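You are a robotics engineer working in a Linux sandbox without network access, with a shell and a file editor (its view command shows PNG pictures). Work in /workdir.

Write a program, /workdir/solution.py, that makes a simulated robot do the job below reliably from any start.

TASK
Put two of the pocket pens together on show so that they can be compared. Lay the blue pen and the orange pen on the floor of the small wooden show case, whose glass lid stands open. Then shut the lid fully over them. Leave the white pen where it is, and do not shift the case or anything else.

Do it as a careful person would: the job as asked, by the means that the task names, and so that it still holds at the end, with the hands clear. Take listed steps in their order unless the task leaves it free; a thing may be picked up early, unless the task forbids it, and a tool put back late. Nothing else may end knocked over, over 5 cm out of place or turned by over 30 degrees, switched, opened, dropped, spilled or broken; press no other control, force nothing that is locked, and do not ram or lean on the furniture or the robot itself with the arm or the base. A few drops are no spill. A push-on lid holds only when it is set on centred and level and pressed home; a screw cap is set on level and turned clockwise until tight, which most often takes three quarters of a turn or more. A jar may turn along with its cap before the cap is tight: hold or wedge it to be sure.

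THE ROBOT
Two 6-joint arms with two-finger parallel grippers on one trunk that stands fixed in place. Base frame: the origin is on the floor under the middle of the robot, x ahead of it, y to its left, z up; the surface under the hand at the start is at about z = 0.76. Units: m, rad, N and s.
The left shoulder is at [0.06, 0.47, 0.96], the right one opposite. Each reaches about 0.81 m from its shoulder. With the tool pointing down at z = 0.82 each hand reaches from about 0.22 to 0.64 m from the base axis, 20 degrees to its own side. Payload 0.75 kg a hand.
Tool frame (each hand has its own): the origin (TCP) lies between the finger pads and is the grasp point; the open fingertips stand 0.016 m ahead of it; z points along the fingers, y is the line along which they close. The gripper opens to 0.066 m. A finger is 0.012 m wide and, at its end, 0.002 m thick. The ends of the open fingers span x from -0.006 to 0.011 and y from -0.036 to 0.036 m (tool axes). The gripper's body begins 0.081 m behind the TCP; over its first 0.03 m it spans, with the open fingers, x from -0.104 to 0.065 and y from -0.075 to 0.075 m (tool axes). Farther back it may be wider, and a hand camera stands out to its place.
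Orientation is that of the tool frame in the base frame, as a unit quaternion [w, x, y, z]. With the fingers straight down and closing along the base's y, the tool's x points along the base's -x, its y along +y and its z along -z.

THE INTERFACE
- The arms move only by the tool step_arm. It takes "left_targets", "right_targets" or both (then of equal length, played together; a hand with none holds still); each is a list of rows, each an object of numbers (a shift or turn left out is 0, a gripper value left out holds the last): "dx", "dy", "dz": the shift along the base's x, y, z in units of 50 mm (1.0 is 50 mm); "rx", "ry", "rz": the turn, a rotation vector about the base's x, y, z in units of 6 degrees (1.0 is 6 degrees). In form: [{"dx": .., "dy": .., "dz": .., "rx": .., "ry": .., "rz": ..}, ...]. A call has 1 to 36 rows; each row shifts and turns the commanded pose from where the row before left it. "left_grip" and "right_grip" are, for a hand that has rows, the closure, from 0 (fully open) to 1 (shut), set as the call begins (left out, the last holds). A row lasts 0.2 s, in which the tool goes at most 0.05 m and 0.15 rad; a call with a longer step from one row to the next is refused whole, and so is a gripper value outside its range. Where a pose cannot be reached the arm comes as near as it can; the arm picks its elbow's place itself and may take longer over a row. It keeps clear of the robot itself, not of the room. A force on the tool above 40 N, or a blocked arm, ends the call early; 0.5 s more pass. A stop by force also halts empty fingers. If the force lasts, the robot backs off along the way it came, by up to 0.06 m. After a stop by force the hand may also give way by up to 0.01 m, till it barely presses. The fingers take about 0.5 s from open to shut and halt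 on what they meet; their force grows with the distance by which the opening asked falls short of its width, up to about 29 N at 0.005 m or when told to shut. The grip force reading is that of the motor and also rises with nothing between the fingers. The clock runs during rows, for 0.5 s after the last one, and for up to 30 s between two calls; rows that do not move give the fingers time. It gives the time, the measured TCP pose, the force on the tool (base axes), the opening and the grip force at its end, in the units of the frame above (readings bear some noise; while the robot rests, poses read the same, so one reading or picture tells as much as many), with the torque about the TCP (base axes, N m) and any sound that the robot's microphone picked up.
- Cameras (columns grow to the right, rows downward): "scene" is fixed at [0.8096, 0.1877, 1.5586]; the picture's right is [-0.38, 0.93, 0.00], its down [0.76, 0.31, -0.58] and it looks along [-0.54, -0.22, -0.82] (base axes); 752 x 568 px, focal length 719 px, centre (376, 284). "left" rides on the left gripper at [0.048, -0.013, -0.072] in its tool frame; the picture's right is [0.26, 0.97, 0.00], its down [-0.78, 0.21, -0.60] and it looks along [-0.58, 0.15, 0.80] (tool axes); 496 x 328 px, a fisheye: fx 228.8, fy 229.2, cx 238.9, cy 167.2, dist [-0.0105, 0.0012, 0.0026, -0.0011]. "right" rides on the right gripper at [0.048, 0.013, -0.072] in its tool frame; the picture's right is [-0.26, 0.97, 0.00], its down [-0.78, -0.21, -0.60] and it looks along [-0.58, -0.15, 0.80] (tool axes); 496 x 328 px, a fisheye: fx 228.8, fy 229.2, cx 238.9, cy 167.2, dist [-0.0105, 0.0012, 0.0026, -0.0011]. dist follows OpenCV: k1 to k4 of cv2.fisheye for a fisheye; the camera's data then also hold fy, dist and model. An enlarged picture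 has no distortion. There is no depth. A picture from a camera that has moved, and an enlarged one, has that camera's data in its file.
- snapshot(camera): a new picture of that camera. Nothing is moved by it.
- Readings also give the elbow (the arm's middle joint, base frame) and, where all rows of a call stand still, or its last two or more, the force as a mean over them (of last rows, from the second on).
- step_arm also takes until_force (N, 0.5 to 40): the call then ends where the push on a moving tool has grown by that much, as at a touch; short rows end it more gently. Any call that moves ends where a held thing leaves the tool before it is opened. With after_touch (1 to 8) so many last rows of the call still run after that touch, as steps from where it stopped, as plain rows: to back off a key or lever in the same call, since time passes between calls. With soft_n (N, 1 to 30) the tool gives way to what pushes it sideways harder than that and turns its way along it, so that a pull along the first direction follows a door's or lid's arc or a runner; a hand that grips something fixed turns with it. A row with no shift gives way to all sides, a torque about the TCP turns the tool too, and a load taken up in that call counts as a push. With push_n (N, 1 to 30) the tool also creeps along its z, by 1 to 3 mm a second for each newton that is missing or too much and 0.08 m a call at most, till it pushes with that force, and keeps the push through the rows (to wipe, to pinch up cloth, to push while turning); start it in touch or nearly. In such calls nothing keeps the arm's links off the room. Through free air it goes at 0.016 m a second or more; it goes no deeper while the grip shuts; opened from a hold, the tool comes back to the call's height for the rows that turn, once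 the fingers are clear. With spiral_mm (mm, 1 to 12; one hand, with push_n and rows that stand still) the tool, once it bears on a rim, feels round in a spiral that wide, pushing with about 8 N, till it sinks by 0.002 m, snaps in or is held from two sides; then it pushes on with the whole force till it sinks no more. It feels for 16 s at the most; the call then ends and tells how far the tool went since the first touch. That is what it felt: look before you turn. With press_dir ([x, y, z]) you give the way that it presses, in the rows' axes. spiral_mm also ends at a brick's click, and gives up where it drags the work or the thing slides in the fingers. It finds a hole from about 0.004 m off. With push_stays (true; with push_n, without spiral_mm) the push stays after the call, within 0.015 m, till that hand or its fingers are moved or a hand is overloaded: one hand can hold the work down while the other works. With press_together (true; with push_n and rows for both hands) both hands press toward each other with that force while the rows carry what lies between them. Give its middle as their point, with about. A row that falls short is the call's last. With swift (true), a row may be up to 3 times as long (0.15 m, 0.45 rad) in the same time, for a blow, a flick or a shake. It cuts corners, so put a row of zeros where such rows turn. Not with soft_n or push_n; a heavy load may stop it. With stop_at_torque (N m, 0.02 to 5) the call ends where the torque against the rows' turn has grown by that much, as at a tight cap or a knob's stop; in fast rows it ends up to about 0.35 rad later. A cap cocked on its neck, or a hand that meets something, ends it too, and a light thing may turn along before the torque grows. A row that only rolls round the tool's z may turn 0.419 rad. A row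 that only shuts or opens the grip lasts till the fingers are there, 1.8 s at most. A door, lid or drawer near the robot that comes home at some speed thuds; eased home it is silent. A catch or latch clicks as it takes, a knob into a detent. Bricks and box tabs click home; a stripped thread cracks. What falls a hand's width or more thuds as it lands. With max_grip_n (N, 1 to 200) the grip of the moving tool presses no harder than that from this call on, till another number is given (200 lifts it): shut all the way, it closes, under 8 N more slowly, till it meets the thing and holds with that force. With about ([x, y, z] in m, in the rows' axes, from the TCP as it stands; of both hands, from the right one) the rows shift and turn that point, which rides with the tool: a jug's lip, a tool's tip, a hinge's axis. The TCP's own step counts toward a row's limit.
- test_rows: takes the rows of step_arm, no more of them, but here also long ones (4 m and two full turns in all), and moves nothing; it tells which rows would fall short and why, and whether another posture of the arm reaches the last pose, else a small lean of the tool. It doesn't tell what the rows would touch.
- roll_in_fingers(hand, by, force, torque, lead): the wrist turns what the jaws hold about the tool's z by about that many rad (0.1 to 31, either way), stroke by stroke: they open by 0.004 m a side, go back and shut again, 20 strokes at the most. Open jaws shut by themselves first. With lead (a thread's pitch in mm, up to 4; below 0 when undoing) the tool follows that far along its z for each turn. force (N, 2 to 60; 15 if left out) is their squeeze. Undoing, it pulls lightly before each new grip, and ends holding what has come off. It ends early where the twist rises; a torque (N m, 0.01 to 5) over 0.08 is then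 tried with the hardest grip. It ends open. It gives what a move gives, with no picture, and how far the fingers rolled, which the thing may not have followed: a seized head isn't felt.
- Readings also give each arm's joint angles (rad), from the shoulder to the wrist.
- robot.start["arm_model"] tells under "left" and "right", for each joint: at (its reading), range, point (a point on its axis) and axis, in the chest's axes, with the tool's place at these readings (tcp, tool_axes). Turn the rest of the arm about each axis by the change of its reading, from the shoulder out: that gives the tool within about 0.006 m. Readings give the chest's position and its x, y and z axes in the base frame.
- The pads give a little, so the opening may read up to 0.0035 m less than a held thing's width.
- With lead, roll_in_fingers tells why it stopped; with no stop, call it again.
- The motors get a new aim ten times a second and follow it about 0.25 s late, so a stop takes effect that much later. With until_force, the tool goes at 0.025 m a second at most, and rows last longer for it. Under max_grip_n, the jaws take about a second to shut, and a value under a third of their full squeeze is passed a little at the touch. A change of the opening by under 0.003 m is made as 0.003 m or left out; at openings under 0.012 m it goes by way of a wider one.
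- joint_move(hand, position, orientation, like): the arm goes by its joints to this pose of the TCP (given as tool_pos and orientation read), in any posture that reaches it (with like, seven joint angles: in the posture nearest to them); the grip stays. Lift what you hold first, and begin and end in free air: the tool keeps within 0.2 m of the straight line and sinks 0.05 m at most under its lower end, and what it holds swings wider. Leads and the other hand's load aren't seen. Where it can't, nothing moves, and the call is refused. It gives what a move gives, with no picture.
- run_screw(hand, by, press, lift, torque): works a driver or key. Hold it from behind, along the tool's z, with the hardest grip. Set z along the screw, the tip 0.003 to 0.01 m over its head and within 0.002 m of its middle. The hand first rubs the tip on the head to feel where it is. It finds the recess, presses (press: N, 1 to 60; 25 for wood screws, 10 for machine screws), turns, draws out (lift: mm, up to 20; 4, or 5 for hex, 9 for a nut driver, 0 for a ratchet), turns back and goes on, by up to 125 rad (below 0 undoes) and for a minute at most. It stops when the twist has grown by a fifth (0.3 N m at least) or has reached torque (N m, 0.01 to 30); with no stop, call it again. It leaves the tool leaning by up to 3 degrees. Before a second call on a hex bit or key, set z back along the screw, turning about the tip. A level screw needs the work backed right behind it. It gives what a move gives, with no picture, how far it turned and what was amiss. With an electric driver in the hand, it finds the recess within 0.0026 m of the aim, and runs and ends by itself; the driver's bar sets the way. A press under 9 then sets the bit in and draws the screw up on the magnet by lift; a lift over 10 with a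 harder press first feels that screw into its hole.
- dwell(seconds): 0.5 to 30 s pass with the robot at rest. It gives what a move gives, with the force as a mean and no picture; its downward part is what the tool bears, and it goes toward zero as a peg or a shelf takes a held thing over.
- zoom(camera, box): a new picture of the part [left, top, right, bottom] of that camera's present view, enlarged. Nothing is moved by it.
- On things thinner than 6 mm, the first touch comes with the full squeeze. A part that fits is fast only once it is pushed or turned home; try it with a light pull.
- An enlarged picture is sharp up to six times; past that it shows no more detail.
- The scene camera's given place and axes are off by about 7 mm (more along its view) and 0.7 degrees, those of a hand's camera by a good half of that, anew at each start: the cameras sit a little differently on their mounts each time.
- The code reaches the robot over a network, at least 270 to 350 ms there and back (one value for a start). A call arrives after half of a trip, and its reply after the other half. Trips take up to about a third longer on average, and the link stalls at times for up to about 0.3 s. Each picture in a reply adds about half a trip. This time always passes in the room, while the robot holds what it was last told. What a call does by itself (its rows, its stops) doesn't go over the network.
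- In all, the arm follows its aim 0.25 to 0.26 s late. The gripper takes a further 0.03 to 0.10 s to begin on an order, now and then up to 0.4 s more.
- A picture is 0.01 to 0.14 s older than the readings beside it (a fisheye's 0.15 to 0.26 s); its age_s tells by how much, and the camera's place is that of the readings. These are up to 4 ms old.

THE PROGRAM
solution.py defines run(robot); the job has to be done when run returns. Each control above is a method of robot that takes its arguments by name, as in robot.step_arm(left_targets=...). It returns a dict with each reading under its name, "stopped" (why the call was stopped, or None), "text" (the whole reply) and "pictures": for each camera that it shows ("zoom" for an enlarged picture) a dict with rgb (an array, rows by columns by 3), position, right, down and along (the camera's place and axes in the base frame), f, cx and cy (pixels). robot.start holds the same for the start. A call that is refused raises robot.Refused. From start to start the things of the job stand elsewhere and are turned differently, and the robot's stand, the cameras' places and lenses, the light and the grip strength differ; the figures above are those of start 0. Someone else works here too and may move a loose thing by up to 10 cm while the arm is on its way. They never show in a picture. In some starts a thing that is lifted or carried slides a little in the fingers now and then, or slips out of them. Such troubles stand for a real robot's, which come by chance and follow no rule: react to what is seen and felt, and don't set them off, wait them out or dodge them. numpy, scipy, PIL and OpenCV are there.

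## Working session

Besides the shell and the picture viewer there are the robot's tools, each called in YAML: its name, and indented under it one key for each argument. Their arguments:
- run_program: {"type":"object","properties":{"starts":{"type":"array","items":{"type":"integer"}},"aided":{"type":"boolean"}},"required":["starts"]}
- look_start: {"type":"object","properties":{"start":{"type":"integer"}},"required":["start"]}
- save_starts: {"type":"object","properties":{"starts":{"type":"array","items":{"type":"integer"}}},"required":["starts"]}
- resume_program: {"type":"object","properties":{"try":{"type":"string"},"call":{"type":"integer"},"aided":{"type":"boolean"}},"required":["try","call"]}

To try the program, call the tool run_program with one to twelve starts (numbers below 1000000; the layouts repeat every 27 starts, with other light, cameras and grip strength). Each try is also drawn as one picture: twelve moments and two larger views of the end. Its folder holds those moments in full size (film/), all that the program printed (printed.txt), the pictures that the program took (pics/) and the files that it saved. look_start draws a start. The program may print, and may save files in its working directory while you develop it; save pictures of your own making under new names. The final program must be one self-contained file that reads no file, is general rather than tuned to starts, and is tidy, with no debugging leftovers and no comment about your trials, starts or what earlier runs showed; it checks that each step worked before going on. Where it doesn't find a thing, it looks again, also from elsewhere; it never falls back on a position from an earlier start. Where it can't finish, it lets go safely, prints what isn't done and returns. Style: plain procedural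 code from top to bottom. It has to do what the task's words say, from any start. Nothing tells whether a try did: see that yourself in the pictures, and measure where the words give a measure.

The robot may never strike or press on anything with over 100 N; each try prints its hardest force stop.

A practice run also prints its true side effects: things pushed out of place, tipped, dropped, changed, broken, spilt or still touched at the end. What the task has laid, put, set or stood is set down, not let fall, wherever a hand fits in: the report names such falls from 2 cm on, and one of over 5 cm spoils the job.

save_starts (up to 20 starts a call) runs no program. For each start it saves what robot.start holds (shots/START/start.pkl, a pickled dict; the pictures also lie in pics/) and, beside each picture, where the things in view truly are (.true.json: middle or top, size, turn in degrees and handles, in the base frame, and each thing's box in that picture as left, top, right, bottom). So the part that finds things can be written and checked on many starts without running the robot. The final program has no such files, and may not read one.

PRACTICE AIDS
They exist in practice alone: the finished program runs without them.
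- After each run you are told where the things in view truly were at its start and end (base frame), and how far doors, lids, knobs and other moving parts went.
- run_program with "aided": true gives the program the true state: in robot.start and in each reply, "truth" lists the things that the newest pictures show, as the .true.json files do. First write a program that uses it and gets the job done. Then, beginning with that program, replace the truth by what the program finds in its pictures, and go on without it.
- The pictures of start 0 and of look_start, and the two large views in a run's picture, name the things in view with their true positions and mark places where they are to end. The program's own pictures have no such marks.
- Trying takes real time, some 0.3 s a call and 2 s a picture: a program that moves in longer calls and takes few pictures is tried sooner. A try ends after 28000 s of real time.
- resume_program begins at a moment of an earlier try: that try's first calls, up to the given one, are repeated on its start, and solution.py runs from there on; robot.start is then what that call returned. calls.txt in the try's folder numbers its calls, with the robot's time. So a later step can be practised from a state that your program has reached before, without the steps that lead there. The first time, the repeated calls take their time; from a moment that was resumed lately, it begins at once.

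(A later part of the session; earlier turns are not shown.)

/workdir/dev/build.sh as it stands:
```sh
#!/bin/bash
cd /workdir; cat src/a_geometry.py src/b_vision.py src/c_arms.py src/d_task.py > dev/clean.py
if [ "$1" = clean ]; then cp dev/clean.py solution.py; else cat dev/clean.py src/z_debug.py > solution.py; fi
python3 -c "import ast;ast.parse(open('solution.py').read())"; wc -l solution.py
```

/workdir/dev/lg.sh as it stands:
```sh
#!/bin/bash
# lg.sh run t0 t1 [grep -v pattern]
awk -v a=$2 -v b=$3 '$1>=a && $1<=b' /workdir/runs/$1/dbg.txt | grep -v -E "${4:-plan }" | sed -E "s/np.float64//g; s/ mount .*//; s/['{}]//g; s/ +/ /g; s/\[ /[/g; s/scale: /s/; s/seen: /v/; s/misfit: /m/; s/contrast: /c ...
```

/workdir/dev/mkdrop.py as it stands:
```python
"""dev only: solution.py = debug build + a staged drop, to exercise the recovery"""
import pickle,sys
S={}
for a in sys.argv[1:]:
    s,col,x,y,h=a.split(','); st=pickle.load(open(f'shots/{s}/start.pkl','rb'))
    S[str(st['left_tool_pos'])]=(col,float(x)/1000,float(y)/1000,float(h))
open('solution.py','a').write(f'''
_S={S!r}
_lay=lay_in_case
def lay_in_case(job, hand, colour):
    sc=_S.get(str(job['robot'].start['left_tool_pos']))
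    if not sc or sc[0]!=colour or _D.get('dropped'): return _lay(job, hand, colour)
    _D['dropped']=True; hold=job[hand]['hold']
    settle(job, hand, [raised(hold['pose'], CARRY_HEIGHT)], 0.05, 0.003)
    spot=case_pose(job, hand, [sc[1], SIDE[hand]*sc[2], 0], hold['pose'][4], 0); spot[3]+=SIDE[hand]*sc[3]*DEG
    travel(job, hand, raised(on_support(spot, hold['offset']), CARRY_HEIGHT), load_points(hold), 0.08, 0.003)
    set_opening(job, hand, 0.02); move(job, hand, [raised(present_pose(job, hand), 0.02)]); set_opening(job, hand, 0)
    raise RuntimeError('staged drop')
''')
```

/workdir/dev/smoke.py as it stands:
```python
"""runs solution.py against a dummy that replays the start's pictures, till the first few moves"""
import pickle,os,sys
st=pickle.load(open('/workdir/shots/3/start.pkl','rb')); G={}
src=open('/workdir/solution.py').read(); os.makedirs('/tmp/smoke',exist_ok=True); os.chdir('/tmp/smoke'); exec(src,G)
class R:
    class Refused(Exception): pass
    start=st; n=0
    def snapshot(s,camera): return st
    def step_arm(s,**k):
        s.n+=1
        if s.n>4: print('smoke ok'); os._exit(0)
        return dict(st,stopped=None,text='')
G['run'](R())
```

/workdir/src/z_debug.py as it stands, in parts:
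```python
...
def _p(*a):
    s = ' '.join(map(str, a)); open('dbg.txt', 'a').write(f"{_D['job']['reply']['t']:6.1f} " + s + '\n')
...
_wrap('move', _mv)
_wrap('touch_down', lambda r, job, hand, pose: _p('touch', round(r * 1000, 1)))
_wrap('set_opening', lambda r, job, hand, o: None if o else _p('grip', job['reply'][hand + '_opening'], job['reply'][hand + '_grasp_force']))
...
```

run_program:
  starts: [12,15,17,33,36,3]
  aided: true

```text
start 12: the program ran to its end; ended at 67 s after 39 calls; force stops 0; side effects: none; picture: runs/015_start12/film.png
truly, at the start (base frame, m): blue slider pen middle [0.482, 0.216, 0.765], turned -129.0 degrees; show case floor top [0.445, 0.05, 0.766], turned -90.0 degrees; orange slider pen middle [0.358, -0.158, 0.765], turned -54.0 degrees; show case lid middle [0.516, 0.05, 0.843], turned to 100.0 degrees (shut 0.0, open 100.0); orange pen thumb slider middle [0.364, -0.167, 0.772], slid to 0.0 (shut 0.0, open 0.008); show case middle [0.445, 0.05, 0.773], turned -90.0 degrees; blue pen thumb slider middle [0.476, 0.208, 0.772], slid to 0.0 (shut 0.0, open 0.008); white slider pen middle [0.443, 0.29, 0.765], turned 0.0 degrees; white pen thumb slider middle [0.453, 0.29, 0.772], slid to 0.0 (shut 0.0, open 0.008); carabiner gate middle [0.556, -0.33, 0.767], turned to -0.0 degrees (shut 0.0, open 32.0); steel carabiner middle [0.569, -0.329, 0.767], turned -82.0 degrees; capsule cap middle [0.57, -0.397, 0.802], turned -90.0 degrees
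truly, at the end (base frame, m): blue slider pen middle [0.418, 0.09, 0.784], turned -96.0 degrees; show case floor top [0.445, 0.05, 0.766], turned -90.0 degrees; orange slider pen middle [0.358, -0.158, 0.765], turned -54.0 degrees; show case lid middle [0.516, 0.05, 0.843], turned to 100.0 degrees (shut 0.0, open 100.0); blue pen thumb slider middle [0.411, 0.079, 0.784], slid to 0.0 (shut 0.0, open 0.008); show case middle [0.445, 0.05, 0.773], turned -90.0 degrees; white slider pen middle [0.443, 0.29, 0.765], turned 0.0 degrees; white pen thumb slider middle [0.453, 0.29, 0.772], slid to 0.0 (shut 0.0, open 0.008); orange pen thumb slider middle [0.364, -0.167, 0.772], slid to 0.0 (shut 0.0, open 0.008); striped linen tea towel middle [0.741, 0.05, 0.761], its own corners [[0.531, 0.355, 0.761], [0.534, -0.245, 0.761], [0.957, -0.248, 0.761], [0.953, 0.351, 0.762]], 100% lying open; capsule cap middle [0.57, -0.397, 0.802], turned -90.0 degrees; pill capsule middle [0.57, -0.397, 0.782], turned -90.0 degrees; carabiner gate middle [0.556, -0.33, 0.767], turned to -0.0 degrees (shut 0.0, open 32.0); steel carabiner middle [0.569, -0.329, 0.767], turned -82.0 degrees; yellow fob light middle [0.567, -0.439, 0.768], turned -29.0 degrees; felt tray middle [0.615, -0.382, 0.768], turned -90.0 degrees
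truly, parts that move: show case lid turns from 0 (shut) to 100 (open) degrees: 100 at the start, 100 to 100 on the way, 100 at the end; orange pen thumb slider slides from 0 (shut) to 8 (open) mm: 0 at the start, 0 to 0 on the way, 0 at the end; blue pen thumb slider slides from 0 (shut) to 8 (open) mm: 0 at the start, 0 to 0 on the way, 0 at the end; white pen thumb slider slides from 0 (shut) to 8 (open) mm: 0 at the start, 0 to 0 on the way, 0 at the end; carabiner gate turns from 0 (shut) to 32 (open) degrees: -0 at the start, -0 to -0 on the way, -0 at the end; tare key slides from 0 (shut) to 2 (open) mm: -0 at the start, -0 to -0 on the way, -0 at the end; scale power key slides from 0 (shut) to 2 (open) mm: -0 at the start, -0 to -0 on the way, -0 at the end; lifting lever turns from 0 (shut) to 38 (open) degrees: -0 at the start, -0 to -0 on the way, -0 at the end
Trying again: staged drop
Traceback (most recent call last):
  File "solution.py", line 1232, in run
    try: _run(R())
         ~~~~^^^^^
  File "solution.py", line 1154, in run
    next_step(job)
    ~~~~~~~~~^^^^^
  File "solution.py", line 1130, in next_step
    take_off_rim(job, hand, colour)
    ~~~~~~~~~~~~^^^^^^^^^^^^^^^^^^^
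  File "solution.py", line 971, in take_off_rim
    touch_down(job, hand, grip, 0)
    ~~~~~~~~~~^^^^^^^^^^^^^^^^^^^^
  File "solution.py", line 1172, in g
    r = f(*a, **k); after(r, *a, **k); return r
                    ~~~~~^^^^^^^^^^^^
TypeError: <lambda>() takes 4 positional arguments but 5 were given

start 15: the program ran to its end; ended at 81 s after 44 calls; force stops 0; side effects: case is still touched; pen blue does not stay where it was left; picture: runs/015_start15/film.png
truly, at the start (base frame, m): blue slider pen middle [0.312, 0.1, 0.765], turned -173.0 degrees; show case floor top [0.38, -0.069, 0.766], turned -90.0 degrees; orange slider pen middle [0.426, -0.246, 0.765], turned -121.0 degrees; show case lid middle [0.451, -0.069, 0.843], turned to 100.0 degrees (shut 0.0, open 100.0); blue pen thumb slider middle [0.302, 0.099, 0.772], slid to 0.0 (shut 0.0, open 0.008); show case middle [0.38, -0.069, 0.773], turned -90.0 degrees; white pen thumb slider middle [0.388, 0.171, 0.772], slid to 0.0 (shut 0.0, open 0.008); orange pen thumb slider middle [0.421, -0.255, 0.772], slid to 0.0 (shut 0.0, open 0.008); white slider pen middle [0.378, 0.171, 0.765], turned 0.0 degrees; tare key middle [0.576, 0.116, 0.777], slid to -0.0 (shut 0.0, open 0.002); scale power key middle [0.58, 0.184, 0.777], slid to -0.0 (shut 0.0, open 0.002)
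truly, at the end (base frame, m): blue slider pen middle [0.379, 0.024, 0.783], turned -59.0 degrees; show case floor top [0.38, -0.069, 0.766], turned -90.0 degrees; orange slider pen middle [0.426, -0.246, 0.765], turned -121.0 degrees; show case lid middle [0.451, -0.069, 0.843], turned to 100.0 degrees (shut 0.0, open 100.0); blue pen thumb slider middle [0.389, 0.017, 0.782], slid to -0.0 (shut 0.0, open 0.008); show case middle [0.38, -0.069, 0.773], turned -90.0 degrees; white slider pen middle [0.378, 0.171, 0.765], turned 0.0 degrees; tare key middle [0.576, 0.116, 0.777], slid to -0.0 (shut 0.0, open 0.002); scale power key middle [0.58, 0.184, 0.777], slid to -0.0 (shut 0.0, open 0.002); pocket scale middle [0.622, 0.148, 0.769], turned -93.0 degrees; orange pen thumb slider middle [0.421, -0.255, 0.772], slid to 0.0 (shut 0.0, open 0.008); check weight middle [0.645, 0.24, 0.772], turned -90.0 degrees; striped linen tea towel middle [0.741, -0.25, 0.761], its own corners [[0.531, 0.055, 0.761], [0.534, -0.545, 0.761], [0.957, -0.548, 0.761], [0.953, 0.051, 0.762]], 100% lying open; digital caliper middle [0.582, 0.391, 0.763], turned -88.0 degrees
truly, parts that move: show case lid turns from 0 (shut) to 100 (open) degrees: 100 at the start, 100 to 100 on the way, 100 at the end; blue pen thumb slider slides from 0 (shut) to 8 (open) mm: 0 at the start, 0 to 0 on the way, -0 at the end; white pen thumb slider slides from 0 (shut) to 8 (open) mm: 0 at the start, 0 to 0 on the way, 0 at the end; orange pen thumb slider slides from 0 (shut) to 8 (open) mm: 0 at the start, 0 to 0 on the way, 0 at the end; tare key slides from 0 (shut) to 2 (open) mm: -0 at the start, -0 to -0 on the way, -0 at the end; scale power key slides from 0 (shut) to 2 (open) mm: -0 at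 the start, -0 to -0 on the way, -0 at the end; caliper slider slides from 0 (shut) to 150 (open) mm: -0 at the start, -0 to -0 on the way, -0 at the end
Trying again: staged drop
Traceback (most recent call last):
  File "solution.py", line 1232, in run
    try: _run(R())
         ~~~~^^^^^
  File "solution.py", line 1154, in run
    next_step(job)
    ~~~~~~~~~^^^^^
  File "solution.py", line 1130, in next_step
    take_off_rim(job, hand, colour)
    ~~~~~~~~~~~~^^^^^^^^^^^^^^^^^^^
  File "solution.py", line 971, in take_off_rim
    touch_down(job, hand, grip, 0)
    ~~~~~~~~~~^^^^^^^^^^^^^^^^^^^^
  File "solution.py", line 1172, in g
    r = f(*a, **k); after(r, *a, **k); return r
                    ~~~~~^^^^^^^^^^^^
TypeError: <lambda>() takes 4 positional arguments but 5 were given

start 17: the program ran to its end; ended at 155 s after 84 calls; force stops 0; side effects: orange slider pen was let fall 3 cm into its place; picture: runs/015_start17/film.png
truly, at the start (base frame, m): blue slider pen middle [0.326, 0.101, 0.765], turned 57.0 degrees; show case floor top [0.432, 0.05, 0.766], turned -90.0 degrees; orange slider pen middle [0.303, -0.14, 0.765], turned -101.0 degrees; show case lid middle [0.503, 0.05, 0.843], turned to 100.0 degrees (shut 0.0, open 100.0); orange pen thumb slider middle [0.301, -0.15, 0.772], slid to 0.0 (shut 0.0, open 0.008); show case middle [0.432, 0.05, 0.773], turned -90.0 degrees; blue pen thumb slider middle [0.332, 0.11, 0.772], slid to 0.0 (shut 0.0, open 0.008); white pen thumb slider middle [0.44, 0.29, 0.772], slid to 0.0 (shut 0.0, open 0.008); white slider pen middle [0.43, 0.29, 0.765], turned 0.0 degrees; carabiner gate middle [0.556, -0.33, 0.767], turned to -0.0 degrees (shut 0.0, open 32.0); steel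 carabiner middle [0.569, -0.329, 0.767], turned -82.0 degrees; capsule cap middle [0.57, -0.397, 0.802], turned -90.0 degrees; pill capsule middle [0.57, -0.397, 0.782], turned -90.0 degrees
truly, at the end (base frame, m): blue slider pen middle [0.41, 0.048, 0.771], turned 90.0 degrees; show case floor top [0.432, 0.05, 0.766], turned -90.0 degrees; orange slider pen middle [0.448, 0.042, 0.772], turned -117.0 degrees; show case lid middle [0.431, 0.05, 0.79], turned to -0.0 degrees (shut 0.0, open 100.0); capsule cap middle [0.57, -0.397, 0.802], turned -90.0 degrees; carabiner gate middle [0.556, -0.33, 0.767], turned to -0.0 degrees (shut 0.0, open 32.0); pill capsule middle [0.57, -0.397, 0.782], turned -90.0 degrees; steel carabiner middle [0.569, -0.329, 0.767], turned -82.0 degrees; yellow fob light middle [0.567, -0.439, 0.768], turned -29.0 degrees; felt tray middle [0.615, -0.382, 0.768], turned -90.0 degrees; blue pen thumb slider middle [0.405, 0.058, 0.775], slid to 0.0 (shut 0.0, open 0.008); pocket scale middle [0.622, 0.448, 0.769], turned -93.0 degrees; show case middle [0.432, 0.05, 0.773], turned -90.0 degrees; brass whistle middle [0.64, -0.449, 0.769], turned -6.0 degrees; test pad middle [0.612, -0.568, 0.764], turned -93.0 degrees
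truly, parts that move: show case lid turns from 0 (shut) to 100 (open) degrees: 100 at the start, -0 to 100 on the way, -0 at the end; orange pen thumb slider slides from 0 (shut) to 8 (open) mm: 0 at the start, 0 to 0 on the way, 0 at the end; blue pen thumb slider slides from 0 (shut) to 8 (open) mm: 0 at the start, 0 to 0 on the way, 0 at the end; white pen thumb slider slides from 0 (shut) to 8 (open) mm: 0 at the start, 0 to 0 on the way, 0 at the end; carabiner gate turns from 0 (shut) to 32 (open) degrees: -0 at the start, -0 to -0 on the way, -0 at the end
Trying again: staged drop
Both pens lie in the case and its lid is shut.

start 33: the program ran to its end; ended at 87 s after 46 calls; force stops 0; side effects: none; picture: runs/015_start33/film.png
truly, at the start (base frame, m): blue slider pen middle [0.39, 0.194, 0.765], turned -11.0 degrees; show case floor top [0.38, -0.009, 0.766], turned -90.0 degrees; orange slider pen middle [0.372, -0.2, 0.765], turned 65.0 degrees; show case lid middle [0.451, -0.009, 0.843], turned to 100.0 degrees (shut 0.0, open 100.0); blue pen thumb slider middle [0.4, 0.192, 0.772], slid to 0.0 (shut 0.0, open 0.008); white pen thumb slider middle [0.388, 0.231, 0.772], slid to 0.0 (shut 0.0, open 0.008); white slider pen middle [0.378, 0.231, 0.765], turned 0.0 degrees; show case middle [0.38, -0.009, 0.773], turned -90.0 degrees; orange pen thumb slider middle [0.377, -0.19, 0.772], slid to 0.0 (shut 0.0, open 0.008); tare key middle [0.576, 0.316, 0.777], slid to -0.0 (shut 0.0, open 0.002); scale power key middle [0.58, 0.384, 0.777], slid to -0.0 (shut 0.0, open 0.002); pocket scale middle [0.622, 0.348, 0.769], turned -93.0 degrees
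truly, at the end (base frame, m): blue slider pen middle [0.348, 0.032, 0.783], turned -60.0 degrees; show case floor top [0.38, -0.009, 0.766], turned -90.0 degrees; orange slider pen middle [0.372, -0.2, 0.765], turned 65.0 degrees; show case lid middle [0.451, -0.009, 0.843], turned to 100.0 degrees (shut 0.0, open 100.0); show case middle [0.38, -0.009, 0.773], turned -90.0 degrees; white slider pen middle [0.378, 0.231, 0.765], turned 0.0 degrees; orange pen thumb slider middle [0.377, -0.19, 0.772], slid to 0.0 (shut 0.0, open 0.008); tare key middle [0.576, 0.316, 0.777], slid to -0.0 (shut 0.0, open 0.002); scale power key middle [0.58, 0.384, 0.777], slid to -0.0 (shut 0.0, open 0.002); pocket scale middle [0.622, 0.348, 0.769], turned -93.0 degrees; striped linen tea towel middle [0.741, -0.05, 0.761], its own corners [[0.531, 0.255, 0.761], [0.534, -0.345, 0.761], [0.957, -0.348, 0.761], [0.953, 0.251, 0.762]], 100% lying open; check weight middle [0.645, 0.44, 0.772], turned -90.0 degrees
truly, parts that move: show case lid turns from 0 (shut) to 100 (open) degrees: 100 at the start, 100 to 100 on the way, 100 at the end; blue pen thumb slider slides from 0 (shut) to 8 (open) mm: 0 at the start, 0 to 0 on the way, 0 at the end; white pen thumb slider slides from 0 (shut) to 8 (open) mm: 0 at the start, 0 to 0 on the way, 0 at the end; orange pen thumb slider slides from 0 (shut) to 8 (open) mm: 0 at the start, 0 to 0 on the way, 0 at the end; tare key slides from 0 (shut) to 2 (open) mm: -0 at the start, -0 to -0 on the way, -0 at the end; scale power key slides from 0 (shut) to 2 (open) mm: -0 at the start, -0 to -0 on the way, -0 at the end; lifting lever turns from 0 (shut) to 38 (open) degrees: -0 at the start, -0 to -0 on the way, -0 at the end
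Trying again: staged drop
Traceback (most recent call last):
  File "solution.py", line 1232, in run
    try: _run(R())
         ~~~~^^^^^
  File "solution.py", line 1154, in run
    next_step(job)
    ~~~~~~~~~^^^^^
  File "solution.py", line 1130, in next_step
    take_off_rim(job, hand, colour)
    ~~~~~~~~~~~~^^^^^^^^^^^^^^^^^^^
  File "solution.py", line 971, in take_off_rim
    touch_down(job, hand, grip, 0)
    ~~~~~~~~~~^^^^^^^^^^^^^^^^^^^^
  File "solution.py", line 1172, in g
    r = f(*a, **k); after(r, *a, **k); return r
                    ~~~~~^^^^^^^^^^^^
TypeError: <lambda>() takes 4 positional arguments but 5 were given

start 36: the program ran to its end; ended at 127 s after 76 calls; force stops 0; side effects: case is still touched; picture: runs/015_start36/film.png
truly, at the start (base frame, m): blue slider pen middle [0.36, 0.206, 0.765], turned -68.0 degrees; show case floor top [0.38, 0.066, 0.766], turned -90.0 degrees; orange slider pen middle [0.353, -0.148, 0.765], turned 49.0 degrees; show case lid middle [0.451, 0.066, 0.843], turned to 100.0 degrees (shut 0.0, open 100.0); blue pen thumb slider middle [0.364, 0.196, 0.772], slid to 0.0 (shut 0.0, open 0.008); white pen thumb slider middle [0.388, 0.306, 0.772], slid to 0.0 (shut 0.0, open 0.008); orange pen thumb slider middle [0.359, -0.14, 0.772], slid to 0.0 (shut 0.0, open 0.008); white slider pen middle [0.378, 0.306, 0.765], turned 0.0 degrees; show case middle [0.38, 0.066, 0.773], turned -90.0 degrees; carabiner gate middle [0.556, -0.23, 0.767], turned to -0.0 degrees (shut 0.0, open 32.0); steel carabiner middle [0.569, -0.229, 0.767], turned -82.0 degrees; capsule cap middle [0.57, -0.297, 0.802], turned -90.0 degrees; pill capsule middle [0.57, -0.297, 0.782], turned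 -90.0 degrees; felt tray middle [0.615, -0.282, 0.768], turned -90.0 degrees; striped linen tea towel middle [0.741, 0.15, 0.761], its own corners [[0.531, 0.455, 0.761], [0.534, -0.145, 0.761], [0.957, -0.149, 0.761], [0.954, 0.451, 0.762]], 100% lying open; yellow fob light middle [0.567, -0.339, 0.768], turned -29.0 degrees
truly, at the end (base frame, m): blue slider pen middle [0.359, 0.065, 0.771], turned -90.0 degrees; show case floor top [0.38, 0.066, 0.766], turned -90.0 degrees; orange slider pen middle [0.346, 0.011, 0.791], turned 110.0 degrees; show case lid middle [0.451, 0.066, 0.843], turned to 100.0 degrees (shut 0.0, open 100.0); orange pen thumb slider middle [0.342, 0.021, 0.798], slid to 0.0 (shut 0.0, open 0.008); blue pen thumb slider middle [0.359, 0.055, 0.778], slid to 0.0 (shut 0.0, open 0.008); show case middle [0.38, 0.066, 0.773], turned -90.0 degrees; white pen thumb slider middle [0.388, 0.306, 0.772], slid to 0.0 (shut 0.0, open 0.008); white slider pen middle [0.378, 0.306, 0.765], turned 0.0 degrees; steel carabiner middle [0.569, -0.229, 0.767], turned -82.0 degrees; capsule cap middle [0.57, -0.297, 0.802], turned -90.0 degrees; pill capsule middle [0.57, -0.297, 0.782], turned -90.0 degrees; felt tray middle [0.615, -0.282, 0.768], turned -90.0 degrees; yellow fob light middle [0.567, -0.339, 0.768], turned -29.0 degrees; fob light button middle [0.576, -0.344, 0.773], slid to -0.0 (shut 0.0, open 0.002); striped linen tea towel middle [0.741, 0.15, 0.761], its own corners [[0.531, 0.455, 0.761], [0.534, -0.145, 0.761], [0.957, -0.149, 0.761], [0.954, 0.451, 0.762]], 100% lying open
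truly, parts that move: show case lid turns from 0 (shut) to 100 (open) degrees: 100 at the start, 100 to 100 on the way, 100 at the end; blue pen thumb slider slides from 0 (shut) to 8 (open) mm: 0 at the start, 0 to 0 on the way, 0 at the end; white pen thumb slider slides from 0 (shut) to 8 (open) mm: 0 at the start, 0 to 0 on the way, 0 at the end; orange pen thumb slider slides from 0 (shut) to 8 (open) mm: 0 at the start, 0 to 0 on the way, 0 at the end; carabiner gate turns from 0 (shut) to 32 (open) degrees: -0 at the start, -0 to -0 on the way, -0 at the end; fob light button slides from 0 (shut) to 2 (open) mm: -0 at the start, -0 to -0 on the way, -0 at the end
Trying again: staged drop
Traceback (most recent call last):
  File "solution.py", line 1232, in run
    try: _run(R())
         ~~~~^^^^^
  File "solution.py", line 1154, in run
    next_step(job)
    ~~~~~~~~~^^^^^
  File "solution.py", line 1130, in next_step
    take_off_rim(job, hand, colour)
    ~~~~~~~~~~~~^^^^^^^^^^^^^^^^^^^
  File "solution.py", line 971, in take_off_rim
    touch_down(job, hand, grip, 0)
    ~~~~~~~~~~^^^^^^^^^^^^^^^^^^^^
  File "solution.py", line 1172, in g
    r = f(*a, **k); after(r, *a, **k); return r
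                    ~~~~~^^^^^^^^^^^^
TypeError: <lambda>() takes 4 positional arguments but 5 were given

start 3: the program ran to its end; ended at 96 s after 49 calls; force stops 0; side effects: case is still touched; picture: runs/015_start3/film.png
truly, at the start (base frame, m): blue slider pen middle [0.531, 0.163, 0.765], turned -6.0 degrees; show case floor top [0.478, 0.0, 0.766], turned -90.0 degrees; orange slider pen middle [0.44, -0.211, 0.765], turned -93.0 degrees; show case lid middle [0.549, 0.0, 0.843], turned to 100.0 degrees (shut 0.0, open 100.0); orange pen thumb slider middle [0.439, -0.221, 0.772], slid to 0.0 (shut 0.0, open 0.008); white slider pen middle [0.476, 0.24, 0.765], turned 0.0 degrees; show case middle [0.478, 0.0, 0.773], turned -90.0 degrees; white pen thumb slider middle [0.486, 0.24, 0.772], slid to 0.0 (shut 0.0, open 0.008); blue pen thumb slider middle [0.541, 0.162, 0.772], slid to 0.0 (shut 0.0, open 0.008)
truly, at the end (base frame, m): blue slider pen middle [0.478, 0.045, 0.785], turned -93.0 degrees; show case floor top [0.478, 0.001, 0.766], turned -90.0 degrees; orange slider pen middle [0.44, -0.211, 0.765], turned -93.0 degrees; show case lid middle [0.549, 0.0, 0.843], turned to 100.0 degrees (shut 0.0, open 100.0); blue pen thumb slider middle [0.478, 0.034, 0.788], slid to 0.0 (shut 0.0, open 0.008); show case middle [0.478, 0.001, 0.773], turned -90.0 degrees; white pen thumb slider middle [0.486, 0.24, 0.772], slid to 0.0 (shut 0.0, open 0.008); white slider pen middle [0.476, 0.24, 0.765], turned 0.0 degrees; orange pen thumb slider middle [0.439, -0.221, 0.772], slid to 0.0 (shut 0.0, open 0.008); striped linen tea towel middle [0.891, 0.0, 0.761], its own corners [[0.681, 0.305, 0.761], [0.684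, -0.295, 0.761], [1.106, -0.299, 0.761], [1.104, 0.301, 0.762]], 100% lying open
truly, parts that move: show case lid turns from 0 (shut) to 100 (open) degrees: 100 at the start, 100 to 100 on the way, 100 at the end; orange pen thumb slider slides from 0 (shut) to 8 (open) mm: 0 at the start, 0 to 0 on the way, 0 at the end; white pen thumb slider slides from 0 (shut) to 8 (open) mm: 0 at the start, 0 to 0 on the way, 0 at the end; blue pen thumb slider slides from 0 (shut) to 8 (open) mm: 0 at the start, 0 to 0 on the way, 0 at the end; carabiner gate turns from 0 (shut) to 32 (open) degrees: -0 at the start, -0 to -0 on the way, -0 at the end
Trying again: staged drop
Traceback (most recent call last):
  File "solution.py", line 1232, in run
    try: _run(R())
         ~~~~^^^^^
  File "solution.py", line 1154, in run
    next_step(job)
    ~~~~~~~~~^^^^^
  File "solution.py", line 1130, in next_step
    take_off_rim(job, hand, colour)
    ~~~~~~~~~~~~^^^^^^^^^^^^^^^^^^^
  File "solution.py", line 971, in take_off_rim
    touch_down(job, hand, grip, 0)
    ~~~~~~~~~~^^^^^^^^^^^^^^^^^^^^
  File "solution.py", line 1172, in g
    r = f(*a, **k); after(r, *a, **k); return r
                    ~~~~~^^^^^^^^^^^^
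TypeError: <lambda>() takes 4 positional arguments but 5 were given
```

```bash
cd /workdir; cat > /tmp/e.py <<'E'
import sys; sys.path.insert(0,'dev'); from ed import *
sub('z',"lambda r, job, hand, pose: _p('touch'","lambda r, *a: _p('touch'")
E
python3 /tmp/e.py; for s in 12 15 33 36 3; do echo == $s; t=$(grep -m1 'staged' runs/015_start$s/dbg.txt | awk '{print $1}'); dev/lg.sh 015_start$s $t 500 "plan right|case \[|view| find orange None|calibrate" | grep -v -E "move . [2-9]" | tail -n 22 | cut -c1-200; done
```

```text
== 12
 42.6 grip 0.0 21.8
 42.6 PRINT Trying again: staged drop
 46.2 move l 1 [414.3 103.5 886.7] [-90.2 3.6 0.2] err [1. -0.4 -1.6] [-0. -0.1 -0.2] F [-2.6, 2.1, -9.4] op 0.0211 
 46.2 find blue [-39.3 52.7 5.5] 97 s0.98, v1.0, m0.08, c0.24, likeness: 0.38 true [-28. 40. 24. -95. 60.]
 46.2 plan left blue -0.5 [-83.3 30. 0. ] 0.025
 50.8 move l 1 [408.6 90. 875. ] [-89.8 10. 10. ] err [0.4 -0.6 3.2] [0.1 -0.1 0.3] F [15.0, -16.1, -1.9] op 0.0211 
 52.5 find blue [-25.2 42.4 11.1] 263 s1.04, v0.89, m0.02, c0.16, likeness: 0.28 true [-28. 40. 24. -95. 60.]
 52.5 perch [-25.5 69. 23.5]
 52.5 plan left blue -2.4 [-97.4 5. 0. ] 0.01
 57.3 move l 1 [408. 117.3 826.6] [-97.4 5. 0. ] err [-0.7 2.7 -5.4] [0.2 0. -0.6] F [-14.1, 14.0, 1.1] op 0.0299 
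 58.7 move l 1 [408. 117.3 826.6] [-97.4 5. 0. ] err [0.3 -0.8 2.5] [-0.2 -0. 0.3] F [-1.6, 3.3, -9.6] op 0.0299 
 60.0 move l 1 [408. 117.3 826.6] [-97.4 5. 0. ] err [0.9 -0.8 2.8] [0.1 0.3 0.1] F [0.9, 1.0, 3.1] op 0.0299 
 61.3 move l 1 [408. 117.3 826.6] [-97.4 5. 0. ] err [-0.2 -0.6 -1.6] [0.1 -0.1 0.2] F [3.3, -3.3, 4.9] op 0.0299 
 62.8 move l 1 [408. 117.3 814. ] [-97.4 5. 0. ] err [-0.8 0.5 -0.2] [0. 0.1 0. ] F [2.8, -5.0, 5.6] op 0.0299 
 64.3 move l 1 [408. 117.3 807.8] [-97.4 5. 0. ] err [-1.6 2.6 -3.8] [0. -0.3 -0.7] F [-12.6, 11.7, 3.3] op 0.0299 
 65.6 move l 1 [406.4 120. 801.1] [-97.3 4.7 -0.7] err [1.2 -0.8 1.9] [0. 0.3 0.4] F [6.0, -5.5, 9.3] op 0.0299 
== 15
 46.1 grip 0.0 23.3
 46.1 PRINT Trying again: staged drop
 50.5 move l 1 [357.4 11.5 886.7] [-71.2 22.7 0.4] err [3.4 0.4 -4.1] [-0.1 -0.2 -0.5] F [-1.6, 0.8, -9.0] op 0.0209 
 50.5 find blue [-6.5 98.7 5.5] 290 s0.76, v1.0, m0.26, c0.18, likeness: -0.01 true [0. 92. 24. -61. 128.]
 58.6 find blue [-6.5 98.7 5.5] 290 s0.76, v1.0, m0.27, c0.18, likeness: -0.02 true [0. 92. 24. -61. 128.]
 62.5 move l 1 [330. 200. 990.] [0. -5. 0.] err [1.3 0.4 -1.4] [-0.3 -1. 1.1] F [-10.7, 11.1, -5.4] op 0.0661 
 62.5 find blue [-6.6 93.3 5.5] 117 s1.2, v1.0, m0.03, c0.25, likeness: 0.36 true [0. 92. 24. -61. 128.]
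 62.5 plan left blue 20.1 [-63.1 30. 0. ] 0.01
 69.2 find blue [8. 86.3 11.1] 302 s1.0, v0.58, m0.08, c0.21, likeness: 0.34 true [0. 92. 24. -61. 128.]
 69.2 perch [11.7 72.9 23.5]
 69.2 plan left blue 10.4 [-58.1 30. -10. ] 0.01
 75.0 move l 1 [392.4 2.3 828.6] [-58.1 30. -10. ] err [-0.4 -0.2 0.6] [0.8 -0.6 0.4] F [13.0, -15.5, -5.5] op 0.0299 
 76.4 move l 1 [392.4 2.3 817.2] [-58.1 30. -10. ] err [-2.2 1.3 -1.6] [0. -0. 0.2] F [2.5, -4.3, 6.4] op 0.0299 
 77.8 move l 1 [392.4 2.3 809.7] [-58.1 30. -10. ] err [-0.8 2.3 -3.4] [-0.1 -0.1 -0.1] F [-6.7, 7.0, 4.9] op 0.0299 
 79.0 move l 1 [391.6 4.7 803.4] [-58.1 29.9 -10.1] err [1.2 -0.3 0.1] [0.1 0.5 -0.2] F [1.0, -2.4, 5.2] op 0.0299 
 80.2 move l 1 [392.8 4.4 800.5] [-58. 30.4 -10.3] err [0.1 -1. 0.1] [-0.2 0.6 -0.2] F [2.9, -4.6, 6.3] op 0.0299 
== 33
 46.7 grip 0.0 22.7
 46.7 PRINT Trying again: staged drop
 50.2 move l 1 [364.8 58.6 887.5] [-60.6 5.4 -0.9] err [1.1 2.7 -3.3] [0.1 -0.2 -0.1] F [0.2, -0.7, -8.6] op 0.0211 
 50.2 find blue [-47.2 90.9 5.5] 293 s0.76, v1.0, m0.18, c0.1, likeness: -0.1 true [-33. 42. 23. -60. 161.]
 57.7 find blue [-47.7 91.8 5.5] 293 s0.76, v1.0, m0.17, c0.1, likeness: -0.09 true [-33. 42. 23. -60. 161.]
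 61.8 move l 1 [330. 200. 990.] [0. -5. 0.] err [-2. 3.9 -7.5] [-0.3 -0.5 0.7] F [-9.5, 9.4, -4.5] op 0.0655 
 61.8 find blue [-26.6 43.9 5.5] 121 s0.82, v1.0, m0.05, c0.16, likeness: 0.19 true [-33. 42. 23. -60. 161.]
 61.8 plan left blue -8.3 [-59.3 5. 0. ] -0.005
 66.4 case None None
 71.8 move r 1 [363.3 -42.4 875. ] [89.5 10. -10. ] err [-1.5 -2. -2.8] [0.5 -1.8 1.1] F [-10.2, -15.5, 1.4] op 0.066 
 71.8 find blue [-33.5 58.1 11.1] 292 s1.32, v1.0, m0.02, c0.16, likeness: 0.14 true [-33. 42. 23. -60. 161.]
 71.8 perch [-43.1 59.8 23.5]
 77.4 move r 1 [346.3 55.2 827.6] [111.8 22. 0. ] err [-0.2 -0.6 1.6] [-0.4 0.2 0.7] F [-13.4, -20.2, 1.6] op 0.0299 
 79.1 move r 1 [346.3 55.2 817.2] [111.8 22. 0. ] err [-0.1 -0.8 0.6] [-0.2 0. 0.2] F [5.1, 6.8, 5.8] op 0.0299 
 80.7 move r 1 [346.3 55.2 810.5] [111.8 22. 0. ] err [-1.3 -0.5 -1. ] [0.1 -0.2 0.3] F [-1.1, -1.0, 5.0] op 0.0299 
 81.9 move r 1 [345. 54.7 805.9] [111.9 21.8 0.3] err [0.2 0.4 0.6] [0. 0. -0.3] F [2.5, 2.7, 5.8] op 0.0299 
 83.3 move r 1 [345.2 55.1 803.5] [111.9 21.8 0. ] err [-0.2 0. -0.1] [0. -0.1 0.1] F [-0.2, -1.9, 6.2] op 0.0299 
 84.5 move r 1 [345. 55.1 800.4] [111.9 21.8 0.1] err [0.4 0.9 3.4] [-0.1 0.3 0. ] F [-1.2, -3.7, 8.1] op 0.0302 
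 85.9 move r 1 [345.4 56. 800.8] [111.9 22. 0.2] err [0.2 0.5 2.9] [-0.1 0.2 -0.3] F [-4.3, -7.3, 10.6] op 0.0302 
== 36
 100.9 grip 0.0 26.4
 100.9 PRINT Trying again: staged drop
 104.4 move r 1 [352.8 -11.1 885.6] [110.4 15.8 1.6] err [1.3 1.7 -1.5] [-0.2 0.1 -0.1] F [-2.4, -1.7, -9.2] op 0.0209 
 104.4 find orange [-22.4 -68.1 5.5] 110 s1.02, v1.0, m0.08, c0.2, likeness: 0.3 true [-35. -55. 31. 110. 0.]
 104.4 plan left orange -24.5 [-69.8 22. 0. ] 0.01
 110.1 move r 1 [351.2 26.1 875. ] [90.4 10. -10. ] err [-1.6 0.2 1.6] [0.7 -0.7 -0.4] F [-9.9, -18.8, -0.9] op 0.0209 
 112.4 find blue [-20.6 1. 11.1] 271 s1.0, v1.0, m0.12, c0.15, likeness: 0.17 true [-21. -1. 11. -90. 0.]
 112.4 find orange [-32.3 -50.6 11.1] 110 s1.16, v0.84, m0.01, c0.17, likeness: 0.24 true [-35. -55. 31. 110. 0.]
 112.4 perch [-29.2 -69.6 23.5]
 117.6 move r 1 [346.9 -3.7 827.4] [110.3 15. 0. ] err [0.6 -0.1 2.4] [-0.9 1. 0.2] F [0.5, 2.6, 4.7] op 0.0299 
 118.8 move r 1 [346.9 -3.7 827.4] [110.3 15. 0. ] err [-1.1 -2.1 -2.3] [0.2 -0.2 0.4] F [-14.1, -18.5, 1.3] op 0.0299 
 120.1 move r 1 [346.9 -3.7 827.4] [110.3 15. 0. ] err [0.8 1.1 1.5] [-0.3 0.1 0.1] F [-7.9, -9.8, 1.2] op 0.0299 
 121.7 move r 1 [346.9 -3.7 816.8] [110.3 15. 0. ] err [-0.6 0.6 0.4] [0.2 -0.1 -0.2] F [2.5, 3.7, 7.1] op 0.0299 
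 123.2 move r 1 [346.9 -3.7 810.1] [110.3 15. 0. ] err [0.9 -0.3 1. ] [-0.1 0.1 -0.2] F [3.4, 4.3, 5.3] op 0.0299 
 124.4 move r 1 [346.9 -3.7 806.7] [110.3 15. 0. ] err [0.6 -0.2 1.2] [-0.1 0. -0.1] F [-4.3, -9.9, 7.5] op 0.0299 
 125.7 move r 1 [347.5 -4. 804.9] [110.2 15. -0.1] err [0.8 0.8 2.6] [-0.2 0.4 -0.3] F [6.3, 5.1, 12.9] op 0.0295 
== 3
 43.1 grip 0.0 23.1
 43.1 PRINT Trying again: staged drop
 46.5 move l 1 [486.1 67.3 884.3] [-89.7 31.6 -2.6] err [1.1 -1.2 -4.6] [-0.1 -0.1 -0.1] F [-2.3, 0.5, -9.0] op 0.0211 
 46.5 find blue None
 54.0 find blue [-1.6 36.9 5.5] 269 s0.86, v1.0, m0.07, c0.12, likeness: 0.1 true [0. 45. 25. -93. 18.]
 57.9 move l 1 [330. 200. 990.] [0. -5. 0.] err [0.2 -0.1 -2.8] [-0.1 -1.1 0.8] F [-10.8, 11.0, -5.9] op 0.066 
 57.9 find blue None
 64.5 move r 1 [330. -200. 990.] [0. -5. 0.] err [-0.8 2.6 -6.5] [0.6 -1.2 -1.3] F [-11.0, -12.6, -5.6] op 0.066 
 64.5 find blue None
 72.1 move l 1 [330. 30. 990.] [0. -5. 0.] err [-0.6 -0.3 2. ] [-0.4 -0.9 1.3] F [-15.1, 22.7, -7.9] op 0.066 
 72.1 find blue [8.9 38.7 5.5] 255 s1.04, v1.0, m0.02, c0.21, likeness: 0.38 true [0. 45. 25. -93. 18.]
 72.1 plan left blue 3.3 [-104.9 15. 20. ] -0.005
 83.3 move r 1 [458. -55.4 875. ] [90.1 10. -10. ] err [1.1 -3.6 2.4] [0.3 -1.3 1.6] F [-16.7, -19.3, -2.5] op 0.066 
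 83.3 find blue [2.9 60.8 11.1] 264 s1.34, v1.0, m0.05, c0.17, likeness: 0.13 true [0. 45. 25. -93. 18.]
 83.3 perch [0.1 60.3 23.5]
 88.6 move r 1 [480.1 40.5 828.6] [84. 30. -10.] err [0.7 -2.1 -0. ] [-0.3 -0.3 0.1] F [-14.9, -19.1, 3.2] op 0.03 
 89.8 move r 1 [480.1 40.5 828.6] [84. 30. -10.] err [0.7 0.8 0.4] [-0. 0. -0.1] F [-10.5, -13.8, 2.7] op 0.03 
 91.3 move r 1 [480.1 40.5 817.1] [84. 30. -10.] err [0. 0.5 1.6] [-0.1 0.3 -0.1] F [3.5, 5.1, 5.2] op 0.03 
 92.7 move r 1 [480.1 40.5 811.5] [84. 30. -10.] err [-0.2 -0.5 0.1] [0.1 -0.2 0. ] F [-10.8, -11.9, 4.4] op 0.03 
 94.0 move r 1 [480.1 40.5 807.5] [84. 30. -10.] err [-0.6 0. -0.8] [0.2 0.2 0.1] F [4.1, 4.8, 5.5] op 0.03 
 95.2 move r 1 [479.5 40.6 803.8] [84.1 30.2 -9.9] err [0.4 0.8 2.5] [-0.4 0.6 -0. ] F [12.7, 13.5, 10.2] op 0.0302 
```

```bash
cd /workdir; dev/build.sh; python3 dev/mkdrop.py 12,blue,-20,45,0 15,blue,-20,70,20 33,blue,-20,55,30 36,orange,-30,60,-20 3,blue,0,62,0; python3 -u dev/smoke.py
```

```text
1235 solution.py
smoke ok
```

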